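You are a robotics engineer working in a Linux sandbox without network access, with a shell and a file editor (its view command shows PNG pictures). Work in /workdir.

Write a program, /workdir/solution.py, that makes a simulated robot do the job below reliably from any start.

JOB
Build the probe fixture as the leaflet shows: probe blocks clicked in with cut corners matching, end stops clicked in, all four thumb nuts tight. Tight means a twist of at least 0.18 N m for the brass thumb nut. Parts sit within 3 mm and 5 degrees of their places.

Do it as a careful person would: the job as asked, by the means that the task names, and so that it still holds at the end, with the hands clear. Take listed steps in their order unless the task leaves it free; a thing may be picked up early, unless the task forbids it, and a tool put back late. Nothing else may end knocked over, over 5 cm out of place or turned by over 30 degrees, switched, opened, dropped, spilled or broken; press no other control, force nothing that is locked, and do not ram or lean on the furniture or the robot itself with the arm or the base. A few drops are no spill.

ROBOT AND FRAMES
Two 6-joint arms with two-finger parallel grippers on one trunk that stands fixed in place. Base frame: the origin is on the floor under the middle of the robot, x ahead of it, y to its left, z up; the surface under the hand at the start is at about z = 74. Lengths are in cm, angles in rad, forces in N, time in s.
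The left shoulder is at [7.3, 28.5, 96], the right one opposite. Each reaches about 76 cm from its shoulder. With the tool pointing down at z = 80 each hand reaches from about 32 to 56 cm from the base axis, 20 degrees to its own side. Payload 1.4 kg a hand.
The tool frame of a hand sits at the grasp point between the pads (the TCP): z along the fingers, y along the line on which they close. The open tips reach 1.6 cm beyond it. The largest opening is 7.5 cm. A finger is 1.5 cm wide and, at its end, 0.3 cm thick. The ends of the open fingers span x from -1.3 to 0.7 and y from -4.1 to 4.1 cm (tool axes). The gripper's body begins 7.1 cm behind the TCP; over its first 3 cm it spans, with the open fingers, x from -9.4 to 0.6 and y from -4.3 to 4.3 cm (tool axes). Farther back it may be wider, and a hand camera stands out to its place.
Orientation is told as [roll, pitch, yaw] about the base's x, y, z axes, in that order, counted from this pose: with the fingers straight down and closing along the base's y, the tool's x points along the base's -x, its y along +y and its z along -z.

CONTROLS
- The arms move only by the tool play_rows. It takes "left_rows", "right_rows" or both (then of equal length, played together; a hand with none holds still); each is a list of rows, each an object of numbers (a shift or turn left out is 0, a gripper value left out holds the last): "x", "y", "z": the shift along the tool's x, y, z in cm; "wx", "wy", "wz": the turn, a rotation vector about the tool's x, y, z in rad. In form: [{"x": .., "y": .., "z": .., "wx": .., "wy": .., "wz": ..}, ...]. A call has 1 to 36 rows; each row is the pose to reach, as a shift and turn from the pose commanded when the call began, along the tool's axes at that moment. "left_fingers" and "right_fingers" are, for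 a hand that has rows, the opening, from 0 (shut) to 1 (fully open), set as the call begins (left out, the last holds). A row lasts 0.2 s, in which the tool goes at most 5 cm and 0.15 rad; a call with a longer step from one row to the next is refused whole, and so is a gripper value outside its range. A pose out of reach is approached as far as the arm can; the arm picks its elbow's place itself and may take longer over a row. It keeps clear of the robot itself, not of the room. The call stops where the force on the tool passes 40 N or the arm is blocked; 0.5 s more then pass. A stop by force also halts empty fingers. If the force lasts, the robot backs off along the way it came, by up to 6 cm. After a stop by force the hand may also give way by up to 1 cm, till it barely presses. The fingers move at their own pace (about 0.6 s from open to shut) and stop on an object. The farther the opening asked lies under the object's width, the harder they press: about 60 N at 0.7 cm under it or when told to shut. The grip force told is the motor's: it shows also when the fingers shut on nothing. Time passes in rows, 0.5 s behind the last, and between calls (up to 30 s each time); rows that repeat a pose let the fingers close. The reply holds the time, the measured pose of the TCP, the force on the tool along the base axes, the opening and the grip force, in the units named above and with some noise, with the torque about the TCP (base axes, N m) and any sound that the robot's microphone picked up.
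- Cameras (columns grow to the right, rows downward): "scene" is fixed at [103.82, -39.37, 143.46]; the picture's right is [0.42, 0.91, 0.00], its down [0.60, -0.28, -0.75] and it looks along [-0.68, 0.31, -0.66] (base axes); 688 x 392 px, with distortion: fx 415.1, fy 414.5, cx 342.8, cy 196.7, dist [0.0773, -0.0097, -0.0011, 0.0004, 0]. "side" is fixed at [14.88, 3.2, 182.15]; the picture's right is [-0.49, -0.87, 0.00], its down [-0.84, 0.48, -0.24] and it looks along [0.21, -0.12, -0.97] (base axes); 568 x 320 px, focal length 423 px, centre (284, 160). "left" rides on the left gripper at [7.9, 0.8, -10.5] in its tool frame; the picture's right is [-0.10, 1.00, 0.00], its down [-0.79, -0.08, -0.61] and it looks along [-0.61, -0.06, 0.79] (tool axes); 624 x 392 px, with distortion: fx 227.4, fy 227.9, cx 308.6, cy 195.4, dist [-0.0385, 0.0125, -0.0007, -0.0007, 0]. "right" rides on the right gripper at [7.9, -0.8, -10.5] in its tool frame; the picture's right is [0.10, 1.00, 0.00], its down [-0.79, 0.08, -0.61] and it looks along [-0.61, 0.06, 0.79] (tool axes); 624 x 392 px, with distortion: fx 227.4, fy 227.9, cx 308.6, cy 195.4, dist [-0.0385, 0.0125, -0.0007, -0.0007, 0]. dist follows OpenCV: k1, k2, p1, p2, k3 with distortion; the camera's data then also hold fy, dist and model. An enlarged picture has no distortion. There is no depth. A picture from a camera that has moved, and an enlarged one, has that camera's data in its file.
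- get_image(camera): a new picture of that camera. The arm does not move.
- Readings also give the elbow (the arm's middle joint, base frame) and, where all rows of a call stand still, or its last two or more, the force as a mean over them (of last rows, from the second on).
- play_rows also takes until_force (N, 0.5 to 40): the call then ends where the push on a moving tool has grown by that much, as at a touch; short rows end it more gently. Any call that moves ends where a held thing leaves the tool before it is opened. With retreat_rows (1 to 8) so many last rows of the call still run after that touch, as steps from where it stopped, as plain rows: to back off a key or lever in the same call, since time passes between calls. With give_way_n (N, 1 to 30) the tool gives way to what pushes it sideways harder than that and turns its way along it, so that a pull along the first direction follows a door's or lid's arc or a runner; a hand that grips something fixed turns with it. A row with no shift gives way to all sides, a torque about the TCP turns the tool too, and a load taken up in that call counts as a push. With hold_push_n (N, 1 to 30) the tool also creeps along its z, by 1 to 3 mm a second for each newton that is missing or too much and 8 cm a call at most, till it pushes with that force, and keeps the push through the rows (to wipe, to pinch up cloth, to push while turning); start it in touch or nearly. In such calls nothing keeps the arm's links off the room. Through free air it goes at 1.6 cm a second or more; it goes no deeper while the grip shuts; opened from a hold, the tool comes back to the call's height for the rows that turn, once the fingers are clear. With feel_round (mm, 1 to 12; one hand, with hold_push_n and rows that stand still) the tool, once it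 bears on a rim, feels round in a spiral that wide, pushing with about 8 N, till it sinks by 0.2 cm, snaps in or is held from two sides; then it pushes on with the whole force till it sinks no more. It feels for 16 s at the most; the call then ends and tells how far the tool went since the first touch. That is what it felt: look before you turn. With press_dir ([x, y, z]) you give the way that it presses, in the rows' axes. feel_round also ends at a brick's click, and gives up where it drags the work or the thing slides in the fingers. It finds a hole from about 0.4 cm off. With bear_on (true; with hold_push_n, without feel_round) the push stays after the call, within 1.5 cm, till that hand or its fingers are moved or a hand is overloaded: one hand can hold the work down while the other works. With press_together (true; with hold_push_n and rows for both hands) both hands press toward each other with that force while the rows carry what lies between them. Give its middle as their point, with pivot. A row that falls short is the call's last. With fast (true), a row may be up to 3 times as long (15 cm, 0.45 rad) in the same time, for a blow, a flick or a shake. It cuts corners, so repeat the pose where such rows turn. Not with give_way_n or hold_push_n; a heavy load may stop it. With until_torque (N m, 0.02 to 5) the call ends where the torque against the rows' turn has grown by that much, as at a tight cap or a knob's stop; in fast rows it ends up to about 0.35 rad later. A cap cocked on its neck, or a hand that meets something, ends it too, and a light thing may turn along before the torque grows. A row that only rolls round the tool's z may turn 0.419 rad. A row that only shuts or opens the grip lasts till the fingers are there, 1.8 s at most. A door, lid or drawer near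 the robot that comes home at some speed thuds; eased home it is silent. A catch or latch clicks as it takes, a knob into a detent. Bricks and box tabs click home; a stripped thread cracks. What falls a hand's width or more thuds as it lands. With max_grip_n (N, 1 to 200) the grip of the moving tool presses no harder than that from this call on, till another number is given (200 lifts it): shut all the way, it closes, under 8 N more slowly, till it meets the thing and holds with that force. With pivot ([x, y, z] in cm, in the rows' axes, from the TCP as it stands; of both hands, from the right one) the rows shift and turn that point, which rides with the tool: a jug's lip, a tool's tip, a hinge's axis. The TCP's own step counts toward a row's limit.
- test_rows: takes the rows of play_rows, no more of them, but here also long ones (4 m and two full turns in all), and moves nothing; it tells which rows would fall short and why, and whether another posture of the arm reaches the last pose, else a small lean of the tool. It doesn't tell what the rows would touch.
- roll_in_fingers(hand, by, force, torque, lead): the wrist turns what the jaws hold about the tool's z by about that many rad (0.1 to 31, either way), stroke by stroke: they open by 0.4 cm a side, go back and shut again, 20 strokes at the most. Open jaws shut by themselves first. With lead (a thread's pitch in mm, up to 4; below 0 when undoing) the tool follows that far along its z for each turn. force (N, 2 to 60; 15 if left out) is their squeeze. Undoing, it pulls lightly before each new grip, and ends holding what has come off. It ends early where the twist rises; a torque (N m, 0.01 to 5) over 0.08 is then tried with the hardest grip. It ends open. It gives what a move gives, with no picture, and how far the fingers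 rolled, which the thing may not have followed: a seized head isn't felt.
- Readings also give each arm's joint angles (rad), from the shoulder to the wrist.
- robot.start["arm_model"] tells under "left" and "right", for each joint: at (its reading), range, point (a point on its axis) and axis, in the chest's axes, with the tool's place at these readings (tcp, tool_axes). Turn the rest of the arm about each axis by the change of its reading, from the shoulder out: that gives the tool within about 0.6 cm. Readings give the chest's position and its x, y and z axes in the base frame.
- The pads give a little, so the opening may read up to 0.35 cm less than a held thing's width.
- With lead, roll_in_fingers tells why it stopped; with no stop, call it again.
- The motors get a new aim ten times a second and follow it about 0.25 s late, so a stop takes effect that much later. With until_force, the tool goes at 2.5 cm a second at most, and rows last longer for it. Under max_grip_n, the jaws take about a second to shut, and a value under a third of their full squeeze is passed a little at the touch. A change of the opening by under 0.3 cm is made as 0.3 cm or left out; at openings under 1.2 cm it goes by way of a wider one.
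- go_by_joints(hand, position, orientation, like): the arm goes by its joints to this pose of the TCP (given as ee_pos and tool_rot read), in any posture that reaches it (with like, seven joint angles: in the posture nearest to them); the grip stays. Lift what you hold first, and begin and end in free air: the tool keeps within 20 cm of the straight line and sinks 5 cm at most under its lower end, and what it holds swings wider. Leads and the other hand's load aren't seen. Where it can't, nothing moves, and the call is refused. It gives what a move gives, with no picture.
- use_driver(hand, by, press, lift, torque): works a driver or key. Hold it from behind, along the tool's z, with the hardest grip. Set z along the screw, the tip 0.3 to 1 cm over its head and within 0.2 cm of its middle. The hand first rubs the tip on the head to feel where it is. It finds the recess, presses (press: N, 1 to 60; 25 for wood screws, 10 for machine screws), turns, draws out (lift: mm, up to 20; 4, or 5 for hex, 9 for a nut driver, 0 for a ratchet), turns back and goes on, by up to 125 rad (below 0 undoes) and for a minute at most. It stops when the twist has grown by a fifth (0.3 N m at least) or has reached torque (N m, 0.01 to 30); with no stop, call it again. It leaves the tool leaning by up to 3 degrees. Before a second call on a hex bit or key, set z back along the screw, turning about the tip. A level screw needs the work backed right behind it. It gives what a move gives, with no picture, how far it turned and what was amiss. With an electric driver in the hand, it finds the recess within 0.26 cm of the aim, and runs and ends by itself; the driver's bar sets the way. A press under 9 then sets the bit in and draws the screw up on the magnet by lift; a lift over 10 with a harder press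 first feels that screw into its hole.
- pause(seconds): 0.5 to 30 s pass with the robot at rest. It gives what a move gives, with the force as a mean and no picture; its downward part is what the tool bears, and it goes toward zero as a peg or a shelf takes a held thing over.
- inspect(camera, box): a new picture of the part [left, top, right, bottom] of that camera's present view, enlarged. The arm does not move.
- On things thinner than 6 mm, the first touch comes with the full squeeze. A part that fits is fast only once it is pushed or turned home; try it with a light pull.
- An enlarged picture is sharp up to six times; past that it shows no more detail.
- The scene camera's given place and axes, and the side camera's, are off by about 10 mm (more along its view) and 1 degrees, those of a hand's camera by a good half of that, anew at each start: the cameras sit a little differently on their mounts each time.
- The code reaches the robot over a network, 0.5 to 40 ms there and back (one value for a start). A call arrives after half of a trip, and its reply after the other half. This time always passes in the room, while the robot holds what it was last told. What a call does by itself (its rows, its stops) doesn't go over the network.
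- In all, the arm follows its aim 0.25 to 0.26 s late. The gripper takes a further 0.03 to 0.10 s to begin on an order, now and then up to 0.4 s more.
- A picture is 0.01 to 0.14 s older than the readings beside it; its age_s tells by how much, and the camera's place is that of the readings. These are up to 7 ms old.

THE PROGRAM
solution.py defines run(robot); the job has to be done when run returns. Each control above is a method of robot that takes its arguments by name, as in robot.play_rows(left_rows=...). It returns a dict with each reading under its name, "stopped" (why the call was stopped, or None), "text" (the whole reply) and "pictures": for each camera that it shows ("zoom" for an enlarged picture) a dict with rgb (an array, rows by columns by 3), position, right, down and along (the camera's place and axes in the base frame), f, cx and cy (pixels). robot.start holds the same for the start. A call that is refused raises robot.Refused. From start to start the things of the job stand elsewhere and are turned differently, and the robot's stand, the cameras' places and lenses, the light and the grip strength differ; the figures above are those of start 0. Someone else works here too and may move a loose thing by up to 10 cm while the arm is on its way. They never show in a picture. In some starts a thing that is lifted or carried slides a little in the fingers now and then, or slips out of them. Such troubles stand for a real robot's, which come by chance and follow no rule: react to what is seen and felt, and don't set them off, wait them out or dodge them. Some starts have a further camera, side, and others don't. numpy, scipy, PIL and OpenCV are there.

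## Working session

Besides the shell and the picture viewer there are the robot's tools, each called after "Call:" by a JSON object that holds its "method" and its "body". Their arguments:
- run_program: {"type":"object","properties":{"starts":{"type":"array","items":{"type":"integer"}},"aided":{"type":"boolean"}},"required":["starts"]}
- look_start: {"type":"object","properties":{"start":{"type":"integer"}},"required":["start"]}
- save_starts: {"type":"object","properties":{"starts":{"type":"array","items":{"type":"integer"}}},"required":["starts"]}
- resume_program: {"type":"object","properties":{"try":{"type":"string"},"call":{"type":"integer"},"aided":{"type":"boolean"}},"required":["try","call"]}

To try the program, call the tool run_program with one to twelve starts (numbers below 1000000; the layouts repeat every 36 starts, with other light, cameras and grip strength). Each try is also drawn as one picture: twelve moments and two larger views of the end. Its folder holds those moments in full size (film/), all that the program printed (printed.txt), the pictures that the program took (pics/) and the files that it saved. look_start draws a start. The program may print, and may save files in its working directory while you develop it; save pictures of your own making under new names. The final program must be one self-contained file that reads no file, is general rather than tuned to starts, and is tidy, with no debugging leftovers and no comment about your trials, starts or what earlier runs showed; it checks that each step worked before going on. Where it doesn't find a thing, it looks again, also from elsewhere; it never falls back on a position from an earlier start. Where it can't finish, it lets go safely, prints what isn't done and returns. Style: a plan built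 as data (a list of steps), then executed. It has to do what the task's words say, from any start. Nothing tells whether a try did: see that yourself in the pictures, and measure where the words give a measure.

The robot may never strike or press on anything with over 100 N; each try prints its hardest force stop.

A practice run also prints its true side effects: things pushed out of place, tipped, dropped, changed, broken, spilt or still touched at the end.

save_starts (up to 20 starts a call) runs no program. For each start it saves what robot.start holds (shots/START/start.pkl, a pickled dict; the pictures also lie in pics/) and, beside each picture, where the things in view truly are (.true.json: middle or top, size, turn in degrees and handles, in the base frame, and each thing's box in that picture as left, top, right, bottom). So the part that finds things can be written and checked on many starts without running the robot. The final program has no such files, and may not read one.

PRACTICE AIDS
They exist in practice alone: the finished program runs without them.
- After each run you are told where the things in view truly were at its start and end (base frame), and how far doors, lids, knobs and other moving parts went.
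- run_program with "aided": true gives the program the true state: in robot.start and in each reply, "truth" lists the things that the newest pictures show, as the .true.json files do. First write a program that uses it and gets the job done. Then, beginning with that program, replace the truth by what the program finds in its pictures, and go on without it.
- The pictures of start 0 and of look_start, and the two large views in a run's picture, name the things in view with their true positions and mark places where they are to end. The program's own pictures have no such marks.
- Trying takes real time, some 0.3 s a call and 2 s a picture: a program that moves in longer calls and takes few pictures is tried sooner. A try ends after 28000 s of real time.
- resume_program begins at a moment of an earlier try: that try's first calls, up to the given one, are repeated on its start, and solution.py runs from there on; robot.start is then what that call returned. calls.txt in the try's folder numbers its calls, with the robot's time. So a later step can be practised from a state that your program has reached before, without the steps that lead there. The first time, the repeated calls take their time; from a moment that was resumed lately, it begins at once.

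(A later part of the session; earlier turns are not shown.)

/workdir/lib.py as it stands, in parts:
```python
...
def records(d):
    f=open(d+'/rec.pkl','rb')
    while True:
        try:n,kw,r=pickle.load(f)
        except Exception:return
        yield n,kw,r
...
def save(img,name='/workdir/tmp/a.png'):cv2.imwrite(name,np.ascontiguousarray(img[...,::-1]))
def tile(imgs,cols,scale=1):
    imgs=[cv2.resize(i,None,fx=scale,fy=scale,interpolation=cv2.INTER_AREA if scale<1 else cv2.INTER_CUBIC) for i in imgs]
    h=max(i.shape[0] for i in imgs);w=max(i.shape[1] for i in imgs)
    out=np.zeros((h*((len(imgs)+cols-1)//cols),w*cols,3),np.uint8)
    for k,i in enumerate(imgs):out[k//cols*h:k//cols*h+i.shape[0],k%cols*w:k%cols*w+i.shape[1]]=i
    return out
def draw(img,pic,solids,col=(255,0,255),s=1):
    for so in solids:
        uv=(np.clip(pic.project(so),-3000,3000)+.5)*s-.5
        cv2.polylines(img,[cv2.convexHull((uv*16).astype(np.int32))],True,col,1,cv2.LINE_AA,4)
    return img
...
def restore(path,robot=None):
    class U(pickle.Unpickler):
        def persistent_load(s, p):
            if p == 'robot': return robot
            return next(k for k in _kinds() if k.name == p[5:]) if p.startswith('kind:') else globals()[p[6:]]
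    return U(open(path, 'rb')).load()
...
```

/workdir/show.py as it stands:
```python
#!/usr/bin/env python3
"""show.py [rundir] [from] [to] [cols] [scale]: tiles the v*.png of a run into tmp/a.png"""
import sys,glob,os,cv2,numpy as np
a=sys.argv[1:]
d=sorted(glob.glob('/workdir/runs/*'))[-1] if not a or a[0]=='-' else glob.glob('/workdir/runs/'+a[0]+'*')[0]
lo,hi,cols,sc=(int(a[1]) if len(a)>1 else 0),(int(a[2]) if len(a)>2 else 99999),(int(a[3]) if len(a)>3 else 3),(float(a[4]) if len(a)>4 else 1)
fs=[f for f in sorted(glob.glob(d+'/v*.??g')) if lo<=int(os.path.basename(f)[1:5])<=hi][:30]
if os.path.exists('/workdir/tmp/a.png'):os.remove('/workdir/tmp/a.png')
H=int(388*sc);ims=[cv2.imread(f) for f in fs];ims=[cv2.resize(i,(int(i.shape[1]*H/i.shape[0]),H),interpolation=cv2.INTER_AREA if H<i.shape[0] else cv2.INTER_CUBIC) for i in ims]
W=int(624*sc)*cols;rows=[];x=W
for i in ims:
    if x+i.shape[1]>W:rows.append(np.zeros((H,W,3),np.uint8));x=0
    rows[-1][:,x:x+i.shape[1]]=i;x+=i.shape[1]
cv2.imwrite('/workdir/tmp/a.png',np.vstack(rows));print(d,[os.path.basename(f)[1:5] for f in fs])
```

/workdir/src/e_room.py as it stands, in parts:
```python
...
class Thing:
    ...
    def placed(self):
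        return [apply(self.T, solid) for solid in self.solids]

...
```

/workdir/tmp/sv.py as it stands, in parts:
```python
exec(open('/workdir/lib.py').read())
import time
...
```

```bash
cd /workdir && grep -v marks runs/024_start18/log.txt | cut -c1-170 | sed -n '1,400p'
```

```text
[20 32s] fingers left 7.5 0.89 159 [-1.4 -1.4  4.4 -0.5 -0.1 -0.2]
[22 33s] fingers left 2.4 0.97 381 [-0.1 -0.2 -0.1 -0.4  0.5  0.3]
[43 69s] fingers right 7.5 0.87 160 [-1.3 -0.2  1.8  0.   0.2  0.6]
[45 70s] fingers right 2.42 0.94 373 [-0.  -0.1 -0.3 -0.   0.8 -0.5]
[71 104s] leaflet [ 20.6  -10.4    0.     0.     0.    -0.24]
[71 104s] refit tray 0.64 554 [ -3.94 -27.08   0.     0.    -0.    -0.95]
[71 104s] refit floating plate 0.85 1161 [-12.64  27.25  -0.     0.     0.     5.09]
[71 104s] heat green probe block 0.77 [ -4.8 -46.4   1.2]
[71 104s] identify green probe block 1 [ -5.62 -45.9    1.64] up [0.04 0.   1.  ] yaw -104 m 0.71 fill 0.97 score 9.8 gap 0.28
[71 104s] heat blue probe block 0.83 [  4.  -25.2   1.9]
[71 104s] identify blue probe block 2 [  4.11 -24.82   2.43] up [-0.   -0.01  1.  ] yaw -1 m 0.93 fill 0.93 score 15.8 gap 0.39
[71 104s] heat red probe block 0.88 [  4.  -30.    1.9]
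[71 104s] identify red probe block 2 [  4.05 -30.11   2.3 ] up [-0. -0.  1.] yaw -1 m 0.76 fill 0.90 score 15.2 gap 0.27
[71 104s] heat yellow probe block 0.87 [-14.   -5.2   1.2]
[71 104s] identify yellow probe block 2 [-13.38  -5.06   1.41] up [-0. -0.  1.] yaw 110 m 0.80 fill 0.97 score 16.5 gap 0.09
[71 104s] heat yellow probe block 0.85 [-15.2   3.6   1.2]
[71 104s] identify thumb nut 1 [-15.32   3.35   1.71] up [-0.  0.  1.] yaw 1 m 0.88 fill 0.94 score 9.2 gap 0.24
[71 104s] heat yellow probe block 0.78 [ -1.6 -18.8   1.9]
[71 104s] identify end stop 2 [ -1.65 -19.06   2.4 ] up [0. 0. 1.] yaw -1 m 0.98 fill 0.98 score 10.9 gap 0.35
[71 104s] heat yellow probe block 0.76 [ -1.6 -24.4   1.9]
[71 104s] identify end stop 1 [ -1.63 -24.32   2.02] up [0. 0. 1.] yaw -2 m 0.97 fill 0.99 score 8.7 gap -0.03
[71 104s] heat yellow probe block 0.76 [-19.2 -42.8   1.2]
[71 104s] identify thumb nut 1 [-18.75 -42.18   1.86] up [-0. -0.  1.] yaw 1 m 0.93 fill 0.92 score 9.1 gap 0.39
[71 104s] heat yellow probe block 0.75 [ -1.6 -30.    1.9]
[71 104s] identify end stop 1 [ -1.7  -29.78   1.73] up [-0. -0.  1.] yaw -1 m 0.97 fill 0.99 score 8.4 gap -0.32
[71 104s] heat yellow probe block 0.71 [-12.4 -29.6   1.9]
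[71 104s] identify thumb nut 1 [-12.14 -29.78   2.34] up [0. 0. 1.] yaw -2 m 0.85 fill 0.89 score 8.6 gap 0.16
[71 104s] heat yellow probe block 0.7 [-12.4 -24.    1.9]
[71 104s] identify thumb nut 1 [-12.03 -24.33   2.43] up [-0. -0.  1.] yaw -1 m 0.90 fill 0.89 score 8.9 gap 0.25
[71 104s] heat yellow probe block 0.66 [ -2.  -35.6   1.9]
[71 104s] identify end stop 1 [ -1.88 -35.42   2.7 ] up [-0. -0.  1.] yaw -1 m 0.97 fill 0.97 score 7.7 gap 0.65
[71 104s] heat spring 0.63 [-15.2 -10.4   1.2]
[71 104s] identify spring 1 [-15.22  -9.96   1.24] up [-0.  1.  0.] yaw 25 m 0.59 fill 0.86 score 5.2 gap 0.54
[71 104s] heat spring 0.61 [-11.2   9.2   1.2]
[71 104s] identify spring 2 [-11.17   9.18   1.15] up [ 0. -0.  1.] yaw 1 m 0.69 fill 0.94 score 8.4 gap -0.15
[71 104s] heat spring 0.61 [  5.2 -43.2   1.2]
[71 104s] identify spring 2 [  5.99 -44.34  -0.03] up [ 0.  1. -0.] yaw 42 m 0.30 fill 0.76 score 4.0 gap -0.73
[71 104s] heat spring 0.56 [ 15.6 -11.2   1.2]
[77 126s] identify spring 2 [ 15.91 -13.17  -1.38] up [-0.  1. -0.] yaw 5 m 0.25 fill 0.40 score -3.2 gap -2.08
[77 126s] heat spring 0.55 [ 11.2 -10.4   1.2]
[83 132s] identify spring 2 [12.05 -8.59  2.87] up [0.58 0.56 0.59] yaw 0 m 0.03 fill 0.31 score -4.1 gap 1.54
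[83 132s] heat spring 0.52 [ 11.2 -13.2   1.2]
[83 132s] identify spring 1 [ 11.58 -12.21   1.39] up [ 0.  1. -0.] yaw 3 m 0.31 fill 0.70 score 2.6 gap 0.69
[83 132s] SNAP 0 call 83
[83 132s] CPU 21 wall 194
[90 150s] identify green probe block 2 [ -5.71 -45.61   1.3 ] up [0.06 0.01 1.  ] yaw -104 m 0.74 fill 0.95 score 15.6 gap -0.09
[93 156s] key green probe block [-0.4  -0.83  0.4 ] 0.3
[96 160s] key green probe block [ 0.42 -0.8   0.42] 0.64
[96 160s] keyed green probe block -104 [0.06 0.01 1.  ]
[96 160s] pick green probe block right cost 1.8 open 4.4 lean 23 rest None
[99 164s] see green probe block [-0.8  -0.41  2.21  0.09  0.49 -0.13] m 0.85 n 116 fill 0.91
[103 168s] down (array([ 0.16, -0.01, -0.03]), np.float64(0.006989918336707928))
[106 170s] gripped 2.55 2.6 (array([-0.1 , -0.03, -0.03]), np.float64(0.005500402432187798))
[107 172s] lifted [ 0.   -0.38 -0.05 -0.31  0.06  0.04] [-0.4 -0.2 -2.5]
[108 172s] see green probe block [-0.22  0.58  0.14  0.82  0.54 -0.41] m 0.61 n 47 fill 0.80
[108 172s] goal 0.7 [0.22 0.38 0.4 ] lean 21 slack 0.32
[111 178s] see green probe block [-0.06 -0.76  0.36 -0.89  0.47 -0.14] m 0.66 n 57 fill 0.82
[115 180s] see green probe block [ 0.07 -0.44  0.3   0.07  0.35 -0.15] m 0.66 n 54 fill 0.81
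[121 185s] above [-0.28 -0.46  8.77 -0.07  0.06 -0.06] [-0.28 -0.46  8.77]
[123 187s] touched [ 0.5  -0.73  2.53 -0.08 -0.46 -0.08] [ 0.5  -0.73  2.53]
[124 188s] press 7 [ 0.11 -0.69  1.43] [2.  2.3 7.3] 0
[125 189s] press 12 [-0.4  -1.69 -0.38] [ 0.  -1.1 11.5] 0
[126 190s] press 17 [-2.45 -1.38 -1.81] [ 0.1  0.5 17.2] 0
[127 191s] press 22 [-5.27 -3.15 -5.31] [ 0.9  0.  20.3] 1
[133 196s] see green probe block [ 0.05 -0.51  1.06  0.58  0.07  0.07] m 1.00 n 116 fill 0.89
[133 196s] DONE click in the green probe block
[133 196s] SNAP 1 call 133
[133 196s] CPU 24 wall 301
[139 202s] identify blue probe block 2 [  4.09 -24.66   2.13] up [0. 0. 1.] yaw 179 m 0.98 fill 0.92 score 16.9 gap 0.10
[139 202s] keyed blue probe block -1 [-0. -0.  1.]
[139 202s] pick blue probe block right cost 3.2 open 4.4 lean 30 rest None
[142 207s] see blue probe block [ 0.31 -0.15  1.93  0.27  0.07 -0.3 ] m 0.97 n 112 fill 0.87
[145 211s] down (array([-0.19,  0.02, -0.02]), np.float64(0.006700456696513644))
[147 212s] gripped 2.5 2.6 (array([-0.01,  0.03, -0.09]), np.float64(0.0060237511936649685))
[148 214s] lifted [-0.08 -0.46 -0.5   0.14  0.14  0.03] [ 1.2  0.4 -2.1]
[149 214s] see blue probe block [-0.27 -0.11 -0.91  0.55  0.17 -0.02] m 0.64 n 55 fill 0.82
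[149 214s] goal 0.8 [0.23 0.38 0.4 ] lean 30 slack 0.29
[152 218s] see blue probe block [-0.1   0.79 -0.34  0.3  -0.01 -0.12] m 0.60 n 53 fill 0.69
[156 220s] see blue probe block [ 0.19 -0.54  0.33 -0.8  -0.06 -0.01] m 0.81 n 22 fill 0.47
[156 220s] TROUBLE click in the blue probe block - the blue probe block doesn't sit in the fingers as it should
[171 245s] identify blue probe block 2 [-12.59 -45.05   1.77] up [0. 1. 0.] yaw -155 m 0.55 fill 0.84 score 10.7 gap 0.07
[171 245s] pick blue probe block left cost 8.3 open 4.4 lean 52 rest [-15.09  47.15   0.19   0.13   0.03   0.52]
[175 257s] see blue probe block [ 0.18 -0.42 -0.61  0.21  0.37 -0.03] m 0.98 n 113 fill 0.88
[177 260s] down (array([0.16, 0.07, 0.06]), np.float64(0.00788605410051481))
[180 263s] gripped 2.5 2.6 (array([ 0.15,  0.19, -0.17]), np.float64(0.009576408552374686))
[181 265s] lifted [-0.04 -0.68 -0.2  -0.2  -0.08 -0.28] [-0.3 -0.6 -2.3]
[182 265s] see blue probe block [ 0.19 -0.21 -0.4   0.01  0.06  0.19] m 0.90 n 43 fill 0.71
[195 288s] identify blue probe block 2 [-15.16  46.87   1.49] up [ 0. -0.  1.] yaw -150 m 0.85 fill 0.89 score 15.1 gap 0.16
[195 288s] pick blue probe block left cost 0.5 open 4.4 lean 0 rest None
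[198 292s] see blue probe block [-0.18  0.56  1.05 -0.19  0.12  0.29] m 0.91 n 116 fill 0.94
[200 294s] down (array([-0.12, -0.03, -0.02]), np.float64(0.004044903973188204))
[201 295s] gripped 2.52 2.6 (array([-0.1 ,  0.01, -0.08]), np.float64(0.005851226613600692))
[202 297s] lifted [ 0.07 -0.32 -0.36  0.09 -0.12  0.05] [-0.2  0.1 -1.8]
[203 297s] see blue probe block [ 0.2   1.44 -0.01  0.65 -0.1   0.05] m 0.89 n 73 fill 0.89
[203 297s] goal 0.3 [0.4 0.4 0.4] lean 1 slack 0.24
[206 302s] see blue probe block [-0.01  0.46 -0.18  2.42 -0.14  0.16] m 0.76 n 63 fill 0.87
[210 305s] see blue probe block [-0.08 -0.34  0.43 -0.47 -0.06  0.01] m 0.73 n 55 fill 0.88
[214 308s] above [-0.24 -0.48  8.86 -0.4   0.08  0.01] [-0.24 -0.48  8.86]
[216 310s] touched [-1.43  0.2   1.98  0.46  0.2  -0.03] [-1.43  0.2   1.98]
[217 311s] press 7 [-0.93  1.47  1.46] [ 2.4 -0.6  5.1] 0
[218 312s] press 12 [-2.66  0.83  0.24] [-2.4  0.5 10.7] 0
[219 313s] press 17 [-2.76  1.23 -0.29] [ 1.  -0.7 15.4] 0
[220 314s] press 22 [-2.84  2.82 -1.6 ] [-0.3 -1.7 20.9] 1
[226 320s] see blue probe block [-0.01 -0.36  1.53 -0.84 -0.04 -0.02] m 0.91 n 106 fill 0.90
[226 320s] DONE click in the blue probe block
[226 320s] SNAP 2 call 226
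[226 320s] CPU 34 wall 524
[229 324s] key yellow probe block [-0.41  0.79  0.45] 0.29
[233 333s] key yellow probe block [ 0.4  -0.79  0.46] 0.62
[233 333s] keyed yellow probe block 110 [-0. -0.  1.]
[233 333s] pick yellow probe block left cost 0.5 open 4.4 lean 0 rest None
[236 341s] see yellow probe block [-0.33 -1.04  0.2   0.02 -0.01 -0.1 ] m 0.90 n 115 fill 0.98
[239 344s] down (array([ 0.06, -0.  ,  0.1 ]), np.float64(0.004955160589175734))
[240 345s] gripped 2.5 2.6 (array([0.02, 0.06, 0.02]), np.float64(0.0074079435911077705))
[241 347s] lifted [ 0.02 -0.51 -0.32  0.35 -0.01 -0.16] [-0.1  1.  -1.5]
[242 347s] see yellow probe block [-0.25 -1.99 -0.77 -1.17  0.09  0.29] m 0.80 n 67 fill 0.89
[242 347s] goal 0.4 [0.4 0.4 0.4] lean 1 slack 0.36
[245 354s] see yellow probe block [ 0.15  0.7   0.71  0.88 -0.08 -0.19] m 0.78 n 66 fill 0.99
[249 356s] see yellow probe block [ 0.06  0.31  0.34  0.3  -0.07  0.03] m 0.79 n 67 fill 1.00
[255 361s] above [-0.12 -0.37  8.47  0.    0.1   0.06] [-0.12 -0.37  8.47]
[257 363s] touched [-0.43  0.26  1.78  0.05  0.03 -0.17] [-0.43  0.26  1.78]
[258 364s] press 7 [-1.1  -0.25  1.29] [-1.   0.8  6.7] 0
[259 365s] press 12 [-1.23 -0.2   0.52] [-1.1  0.4 11.6] 0
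[260 366s] press 17 [-1.48 -0.59 -0.48] [-1.3  0.2 17.1] 0
[261 367s] press 22 [-2.5  -1.53 -1.56] [-0.6  1.  21.6] 0
[262 368s] press 27 [-3.29 -1.48 -3.46] [-2.2  1.7 26.6] 1
[268 373s] see yellow probe block [-0.04  0.54  0.31  0.42 -0.33 -0.18] m 0.91 n 105 fill 1.00
[268 373s] DONE click in the yellow probe block
[268 373s] SNAP 3 call 268
[268 373s] CPU 37 wall 619
[268 373s] keyed red probe block -1 [-0. -0.  1.]
[268 373s] pick red probe block right cost 5.8 open 4.4 lean 45 rest None
[272 385s] see red probe block [-0.15  0.66  2.35  0.38  0.11 -0.06] m 0.93 n 107 fill 0.86
[274 388s] down (array([-0.27,  0.08, -0.24]), np.float64(0.0071246572291875036))
[277 390s] gripped 2.5 2.6 (array([0.08, 0.06, 0.19]), np.float64(0.0056027777972870885))
[278 392s] lifted [ 0.01 -0.44 -0.98  0.76 -0.17 -0.32] [ 0.7 -0.7 -1.8]
[279 392s] see red probe block [-0.26  0.75  0.31  0.48 -0.17 -0.31] m 0.74 n 66 fill 0.89
[279 392s] goal 1.6 [0.18 0.35 0.4 ] lean 44 slack 0.29
[282 396s] see red probe block [ 0.07 -0.09  0.03  0.16 -0.15 -0.29] m 0.74 n 66 fill 0.88
[286 399s] see red probe block [-0.13  0.    0.04 -0.03  0.01 -0.01] m 0.70 n 14 fill 0.55
[292 403s] above [-1.03 -0.27  6.37 -0.32  0.   -0.22] [-1.03 -0.27  6.37]
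[294 405s] touched [ 0.27 -0.64  0.31 -0.55 -0.15 -0.44] [ 0.27 -0.64  0.31]
[295 407s] press 7 [-0.36 -0.9  -1.56] [2.9 2.8 6.7] 0
[296 408s] press 12 [-3.12 -1.97 -4.46] [-5.  -3.8 10.8] 0
[297 409s] press 17 [-5.09 -1.23 -6.4 ] [ 2.9  1.8 17.2] 0
[298 410s] stopped stopped in row 3 (right hand): the arm was blocked; the commanded pose is now the measured one
[305 416s] see red probe block [ 0.12  0.09  0.31  0.34 -0.1  -0.2 ] m 0.74 n 40 fill 0.64
[305 416s] DONE click in the red probe block
[305 416s] SNAP 4 call 305
[305 416s] CPU 39 wall 697
[305 416s] pick spring left cost 0.7 open 3.2 lean 7 rest None
[309 435s] see spring [-0.63 -1.61 -0.71  0.09 -0.14 -0.11] m 0.49 n 35 fill 0.89
[312 439s] down (array([-0.22,  0.16, -0.01]), np.float64(0.008310729893949542))
[314 441s] gripped 1.32 1.4 (array([ 0.1 ,  0.03, -0.12]), np.float64(0.007850216809970044))
[315 443s] lifted [ 0.18 -0.12 -0.83  0.63  0.04  0.68] [ 1.2 -0.2 -2. ]
[316 443s] see spring [ 1.42 -0.25  0.55 -0.07 -4.66  0.  ] m 0.67 n 12 fill 0.95
[316 443s] goal 1.3 [0.27 0.32 0.32] lean 13 slack 0.30
[320 452s] see spring [ 0.56 -0.01  0.04  0.05 -1.08 -0.  ] m 0.59 n 10 fill 0.95
[324 455s] see spring [ 0.11  0.04 -0.04  0.1  -0.33 -0.  ] m 0.62 n 10 fill 0.92
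[330 459s] above [-1.99  2.1  43.59  0.44  0.36 -0.26] [-2.81 -0.67 43.59]
[332 461s] touched [ 0.4   2.49 38.99  0.43  0.19  0.02] [-1.96  1.59 38.99]
[338 466s] see spring [-0.28 -0.01  0.03  0.05  0.47 -0.  ] m 0.59 n 10 fill 0.95
[344 470s] above [ 0.94 -0.52 44.1  -0.07 -0.15  0.05] [ 0.92  0.55 44.1 ]
[346 472s] touched [-0.52 -0.22 38.7   0.11  0.07 -0.1 ] [-0.07 -0.56 38.7 ]
[351 475s] see spring [ 0.24 -0.01 -0.    0.05 -0.45 -0.  ] m 0.53 n 9 fill 0.93
[352 476s] above [ 0.9  -1.05 45.01 -0.01 -0.28 -0.28] [ 1.36  0.25 45.01]
[354 478s] touched [ 0.31 -1.38 38.53  0.17  0.27 -0.61] [ 1.35 -0.42 38.53]
[359 481s] see spring [-0.13 -0.    0.01  0.06  0.15 -0.  ] m 0.53 n 9 fill 0.93
[362 484s] above [-0.52  1.   43.81  0.16  0.07 -0.33] [-1.12  0.05 43.81]
[364 486s] touched [ 0.99  2.2  37.8   0.38  0.28 -0.44] [-1.41  1.96 37.8 ]
[369 489s] see spring [ 0.27  0.08 -0.04  0.11 -0.53  0.  ] m 0.53 n 9 fill 0.95
[372 491s] above [ 0.78  0.75 43.67 -0.01  0.1  -0.14] [-0.26  1.05 43.67]
[374 493s] touched [-0.03  1.25 37.91  0.32  0.19 -0.44] [-1.09  0.6  37.91]
[379 496s] see spring [ 0.58  0.03 -0.1   0.07 -1.26  0.01] m 0.82 n 14 fill 0.93
[385 501s] above [-1.56 -2.56 43.85 -0.   -0.28 -0.28] [ 1.44 -2.63 43.85]
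[387 503s] touched [ 1.65 -3.43 38.1  -0.02 -0.62 -0.28] [ 3.8  -0.28 38.1 ]
[392 506s] see spring [ 0.23 -0.11 -0.01  0.01 -0.7   0.  ] m 1.00 n 16 fill 0.96
[398 510s] above [ 2.   -1.81 42.98 -0.27 -0.03 -0.21] [ 2.57  0.83 42.98]
[400 513s] touched [ 3.1   0.94 31.66  0.67  0.21 -0.16] [ 0.74  3.15 31.66]
[402 515s] lowered [ 0.11  0.38 -0.97]
[406 518s] see spring [-2.33  1.59  0.17  0.5  -0.65 -0.  ] m 0.43 n 28 fill 0.56
[406 518s] DONE put a spring on the far left post
[406 518s] SNAP 5 call 406
[406 518s] CPU 49 wall 923
[412 525s] identify spring 2 [ 14.05 -12.19   1.41] up [0.55 0.63 0.55] yaw -120 m 0.35 fill 0.69 score 4.1 gap 0.12
[412 525s] pick spring left cost 2.3 open 3.2 lean 36 rest None
[415 536s] see spring [ 5.05 -1.68 -4.04 -0.09 -0.06 -0.06] m 0.07 n 5 fill 0.61
[415 536s] TROUBLE put a spring on the far right post - the spring doesn't lie as it did
[423 544s] identify spring 2 [-15.16 -10.34   1.13] up [ 0. -0.  1.] yaw 0 m 0.41 fill 0.76 score 5.6 gap -0.18
[423 544s] pick spring left cost 0.7 open 3.2 lean 7 rest None
[426 560s] see spring [-2.62 -0.4   0.15 -0.16  0.02 -0.14] m 0.46 n 33 fill 0.83
[429 563s] down (array([-0.13,  0.32, -0.01]), np.float64(0.007002585073526458))
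[431 566s] gripped 1.35 1.4 (array([-0.08,  0.09, -0.23]), np.float64(0.007604490821816279))
[432 568s] lifted [-0.07 -0.26 -0.95  0.81  0.1   0.11] [ 0.5 -0.9 -0.9]
[433 568s] see spring [ 2.54 -0.22  0.12 -0.17 -7.28  0.01] m 0.84 n 16 fill 0.97
[433 568s] goal 0.3 [0.33 0.4  0.4 ] lean 15 slack 0.28
[436 571s] see spring [-0.46  0.07 -0.13  0.16  1.19 -0.01] m 0.58 n 11 fill 0.98
[440 573s] see spring [ 0.03  0.06 -0.04 -0.03  0.13 -0.  ] m 0.65 n 13 fill 0.97
[446 578s] above [ 0.1  -2.43 41.34 -0.29 -0.02  0.02] [-1.79  1.65 41.34]
[448 580s] touched [ 2.04 -0.08 33.54  0.33 -0.45 -0.06] [-1.5  -1.39 33.54]
[450 583s] lowered [ 0.45 -1.    0.78]
[454 585s] see spring [-1.67  1.16 -2.2   0.14 -0.07  0.04] m 0.75 n 36 fill 0.91
[454 585s] DONE put a spring on the far right post
[454 585s] SNAP 6 call 454
[454 585s] CPU 66 wall 1038
[461 599s] identify spring 2 [  5.27 -43.15   0.74] up [-0.03 -0.06  1.  ] yaw -1 m 0.62 fill 0.89 score 6.0 gap -0.60
[461 599s] pick spring right cost 2.9 open 3.2 lean 34 rest None
[464 614s] see spring [ 9.97  0.76  1.68 -0.48 -0.04  0.37] m 0.75 n 51 fill 0.96
[464 614s] TROUBLE put a spring on the near left post - the spring has been moved
[472 623s] identify spring 2 [ 14.25 -12.1    1.06] up [0.58 0.57 0.58] yaw -75 m 0.03 fill 0.32 score -0.3 gap -0.26
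[472 623s] TROUBLE put a spring on the near left post - the spring is not where it was
```

```bash
cd /workdir && ./show.py 024_start0 72 101 3 0.8
```

```text
/workdir/runs/024_start0 ['0074', '0077', '0078', '0078', '0080', '0081', '0081', '0083', '0084', '0084', '0086', '0087', '0087', '0089', '0090', '0094', '0097', '0098', '0098']
```

View /workdir/tmp/a.png

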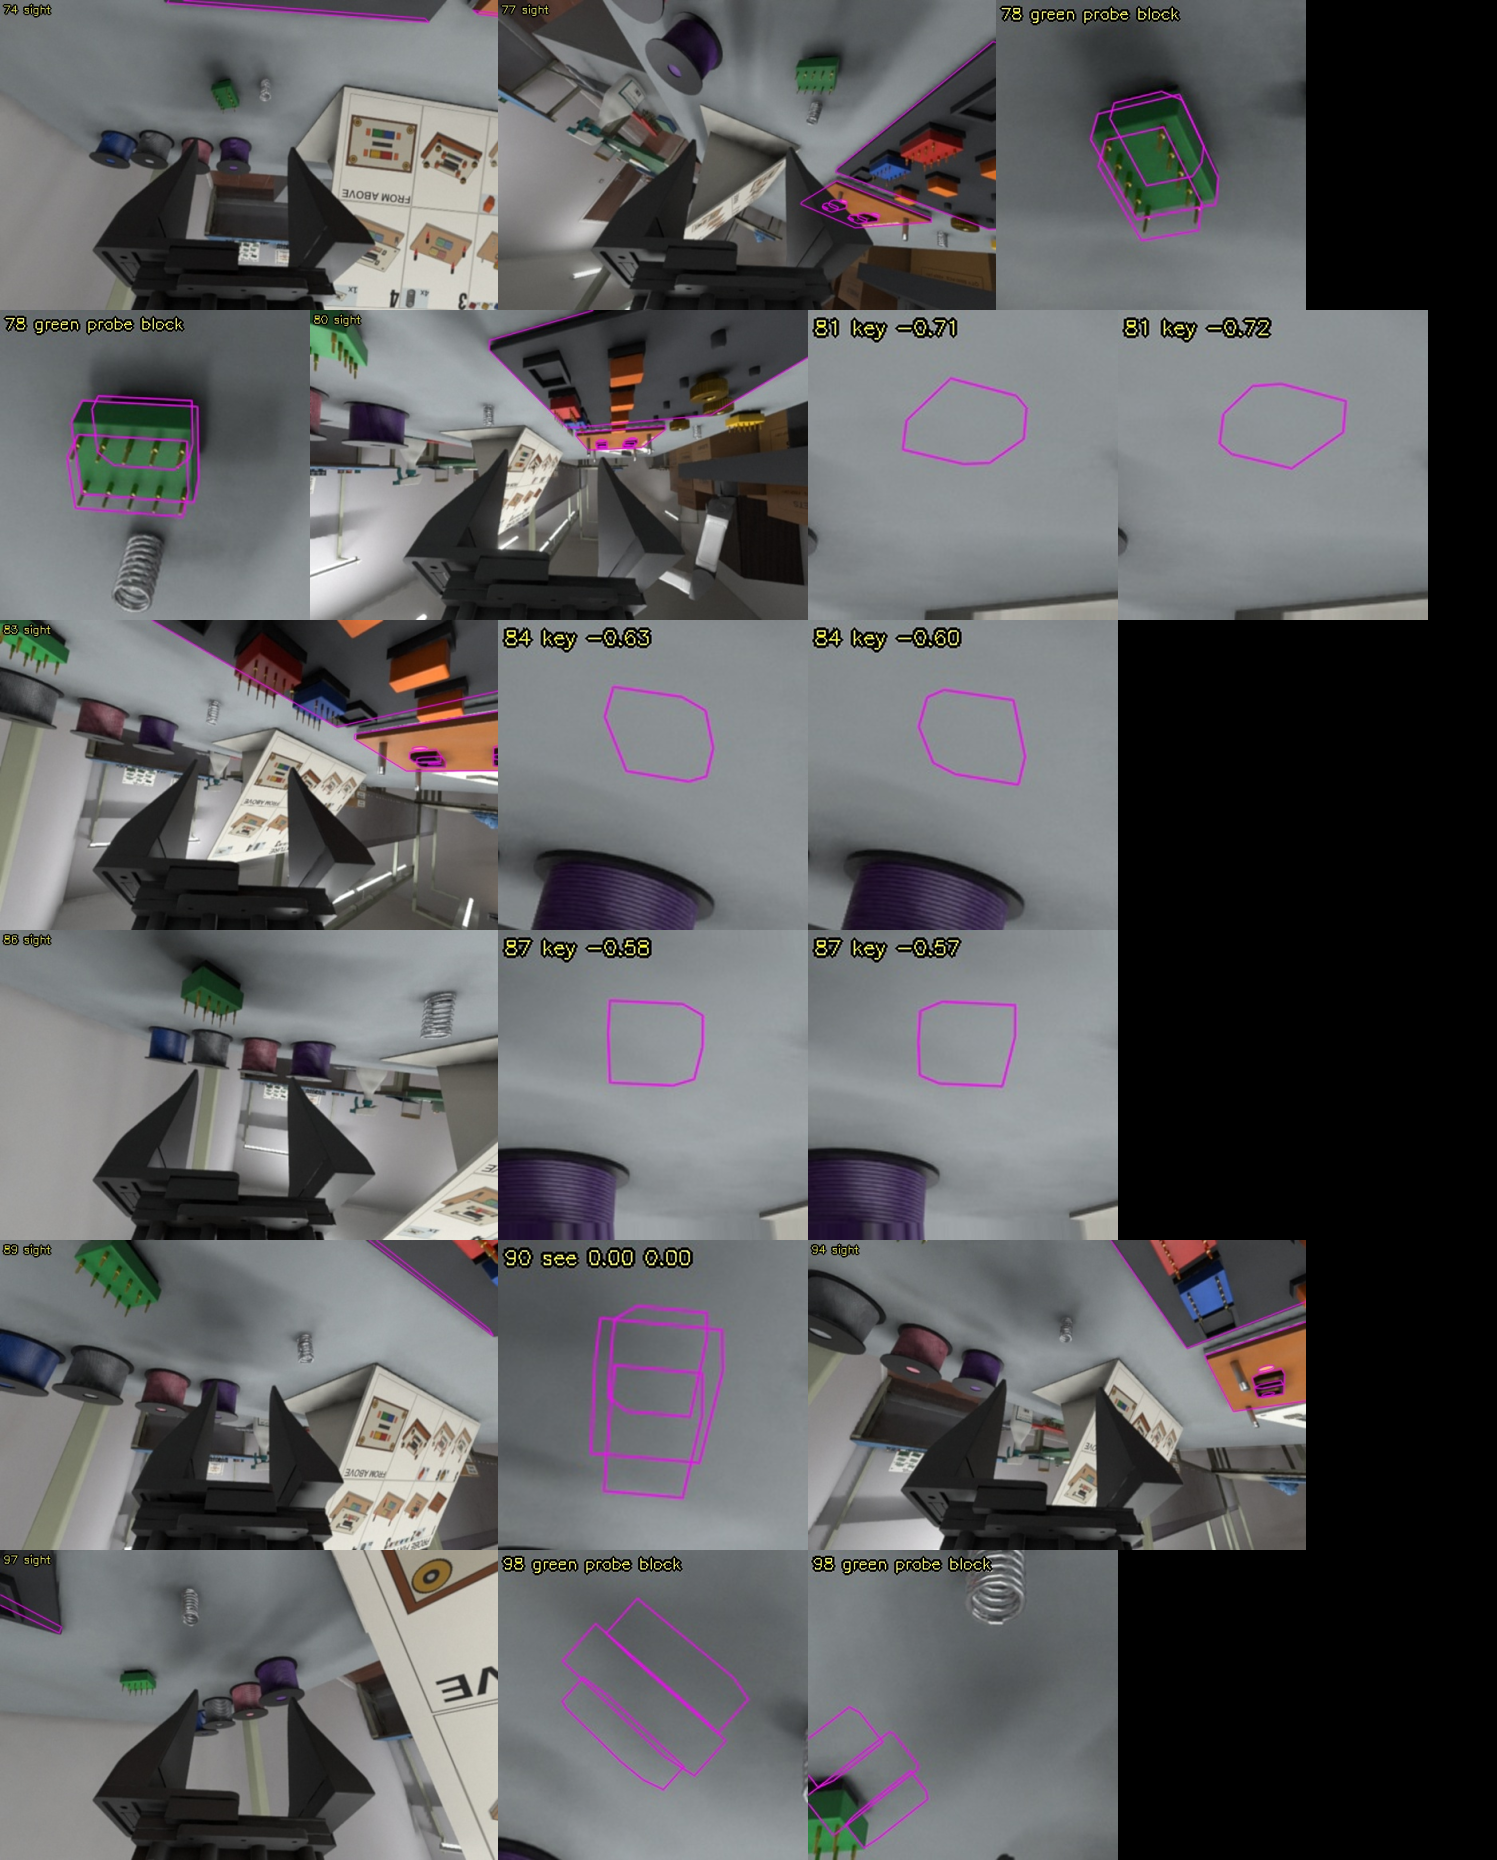

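```bash
cd /workdir && ./show.py 024_start18 305 345 3 0.8
```

```text
/workdir/runs/024_start18 ['0305', '0308', '0309', '0316', '0319', '0320', '0323', '0324', '0337', '0338']
```

View /workdir/tmp/a.png

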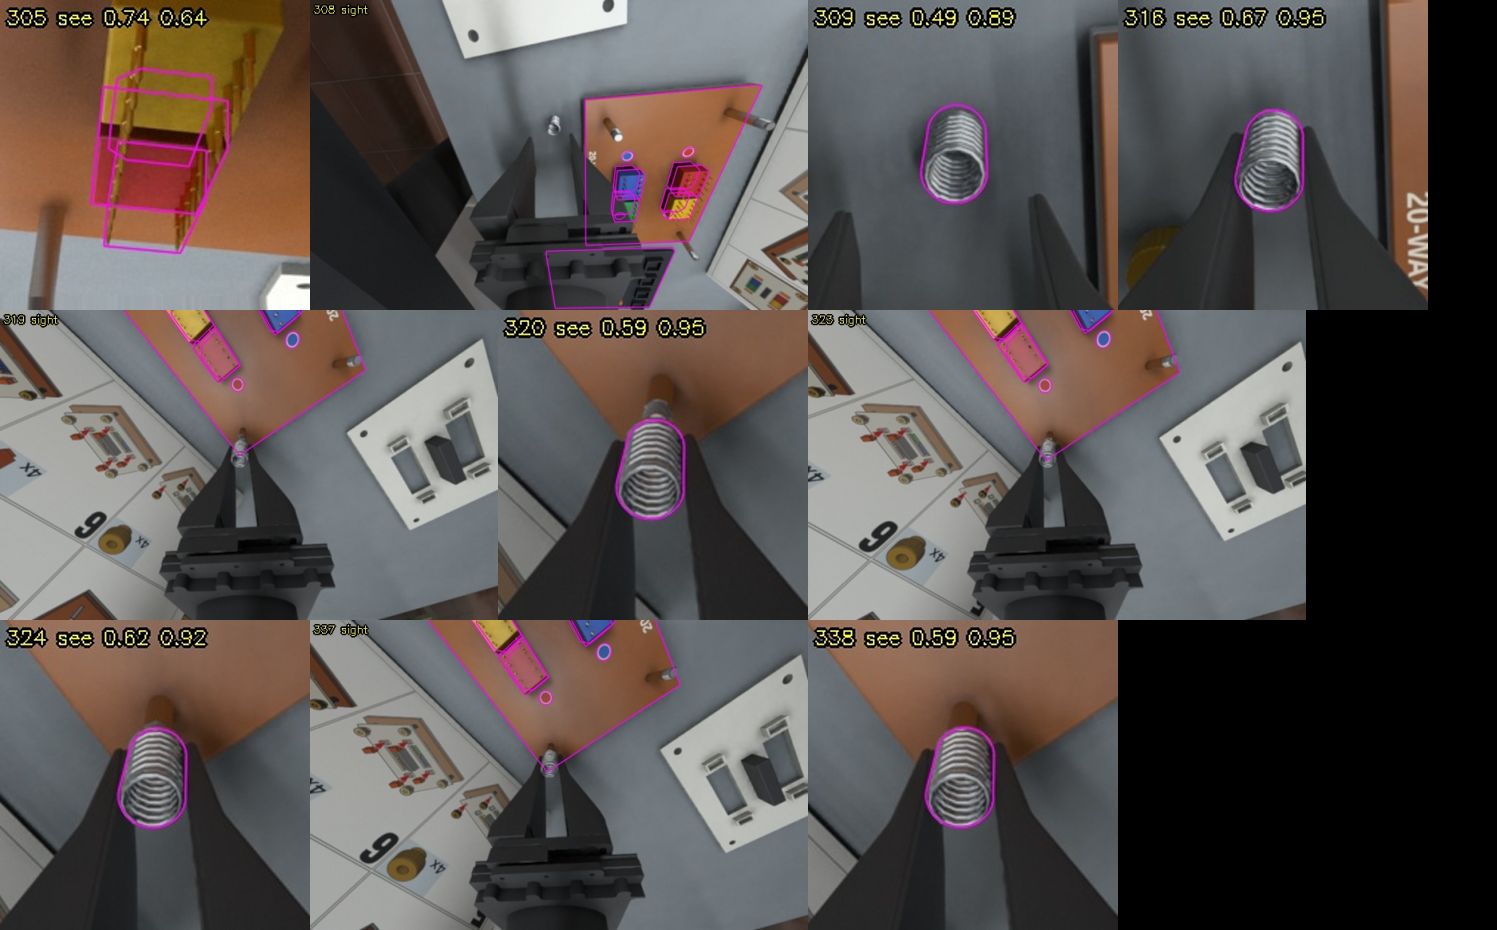

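```bash
cd /workdir && cat > tmp/t.py <<'E'
exec(open('/workdir/lib.py').read())
ims=[]
for s in (0,18):
    cell=restore(f'runs/024_start{s}/snap_0.pkl')
    for p in cell.wides[8:]:
        im=p.rgb.copy();draw(im,p,[so for so in cell.leaflet.placed()]);ims.append(im)
    print(s,len(cell.wides))
ims=ims[:6]+ims[8:14]
save(tile(ims,3,0.8))
n=0
for name,kw,r in records('runs/024_start18'):
    n+=1
    if n in (3,4,5,100,101,102,103):print(name,list(r['pictures']),r.get('text','')[:300].replace('\n',' | '))
E
rm -f tmp/a.png; OMP_NUM_THREADS=1 python3 tmp/t.py; ls runs/024_start18 | grep -v '^v' ; ls runs/024_start18/pics | wc -l; du -sh runs; df -h . | tail -1
```

```text
0 16
18 16
play_rows [] t: 3.4 | left_ee_pos: [36.31, 14.35, 95.82] | left_tool_rot: [-0.159, 0.003, 0.019] | left_force: [-2.6, 1.0, -2.0] | left_wrist_torque: [-0.01, -0.02, -0.07] | left_gripper_width: 7.5 | left_gripper_force: 0.0 | left_joint angles: [0.356, 0.367, 0.0, 1.485, 1.234, 1.422, 0.38] | left_elbow: [16.71, 25.98, 120.7] | r
inspect ['zoom'] 0.97 times; it has an f, cx and cy of its own
play_rows [] t: 4.7 | left_ee_pos: [38.46, 15.44, 93.47] | left_tool_rot: [-0.26, -0.068, -0.002] | left_force: [-2.8, 0.3, -1.0] | left_wrist_torque: [0.05, 0.0, 0.05] | left_gripper_width: 7.5 | left_gripper_force: 0.0 | left_joint angles: [0.279, 0.358, 0.0, 1.597, 1.049, 1.339, 0.286] | left_elbow: [16.81, 26.89, 120.68] | ri
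inspect ['zoom'] 3.53 times; it has an f, cx and cy of its own
play_rows [] t: 165.0 | left_ee_pos: [32.38, 42.82, 100.25] | left_tool_rot: [0.052, 0.009, 0.408] | left_force: [0.9, 0.0, 1.0] | left_wrist_torque: [0.02, 0.0, -0.01] | left_gripper_width: 7.5 | left_gripper_force: 0.0 | left_joint angles: [-0.421, 0.264, 0.0, 1.44, 1.447, 1.623, -0.014] | left_elbow: [14.09, 33.6, 121.48] | ri
play_rows [] t: 165.7 | left_ee_pos: [32.38, 42.82, 100.25] | left_tool_rot: [0.052, 0.009, 0.408] | left_force: [1.9, 0.0, 0.3] | left_wrist_torque: [0.03, 0.01, -0.04] | left_gripper_width: 7.5 | left_gripper_force: 0.1 | left_joint angles: [-0.421, 0.264, 0.0, 1.44, 1.447, 1.623, -0.014] | left_elbow: [14.09, 33.6, 121.48] | r
play_rows [] t: 166.4 | left_ee_pos: [32.38, 42.83, 100.26] | left_tool_rot: [0.052, 0.009, 0.408] | left_force: [0.9, 0.5, 0.0] | left_wrist_torque: [0.05, -0.03, 0.01] | left_gripper_width: 7.5 | left_gripper_force: 0.1 | left_joint angles: [-0.421, 0.264, 0.0, 1.44, 1.447, 1.623, -0.014] | left_elbow: [14.09, 33.6, 121.48] | r
calls.txt
film
film.png
log.txt
pics
printed.txt
rec.pkl
snap_0.pkl
snap_1.pkl
snap_2.pkl
snap_3.pkl
snap_4.pkl
snap_5.pkl
snap_6.pkl
solution.py
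340
2.2G	runs
/dev/vda        252G  3.9G   78G   5% /
```

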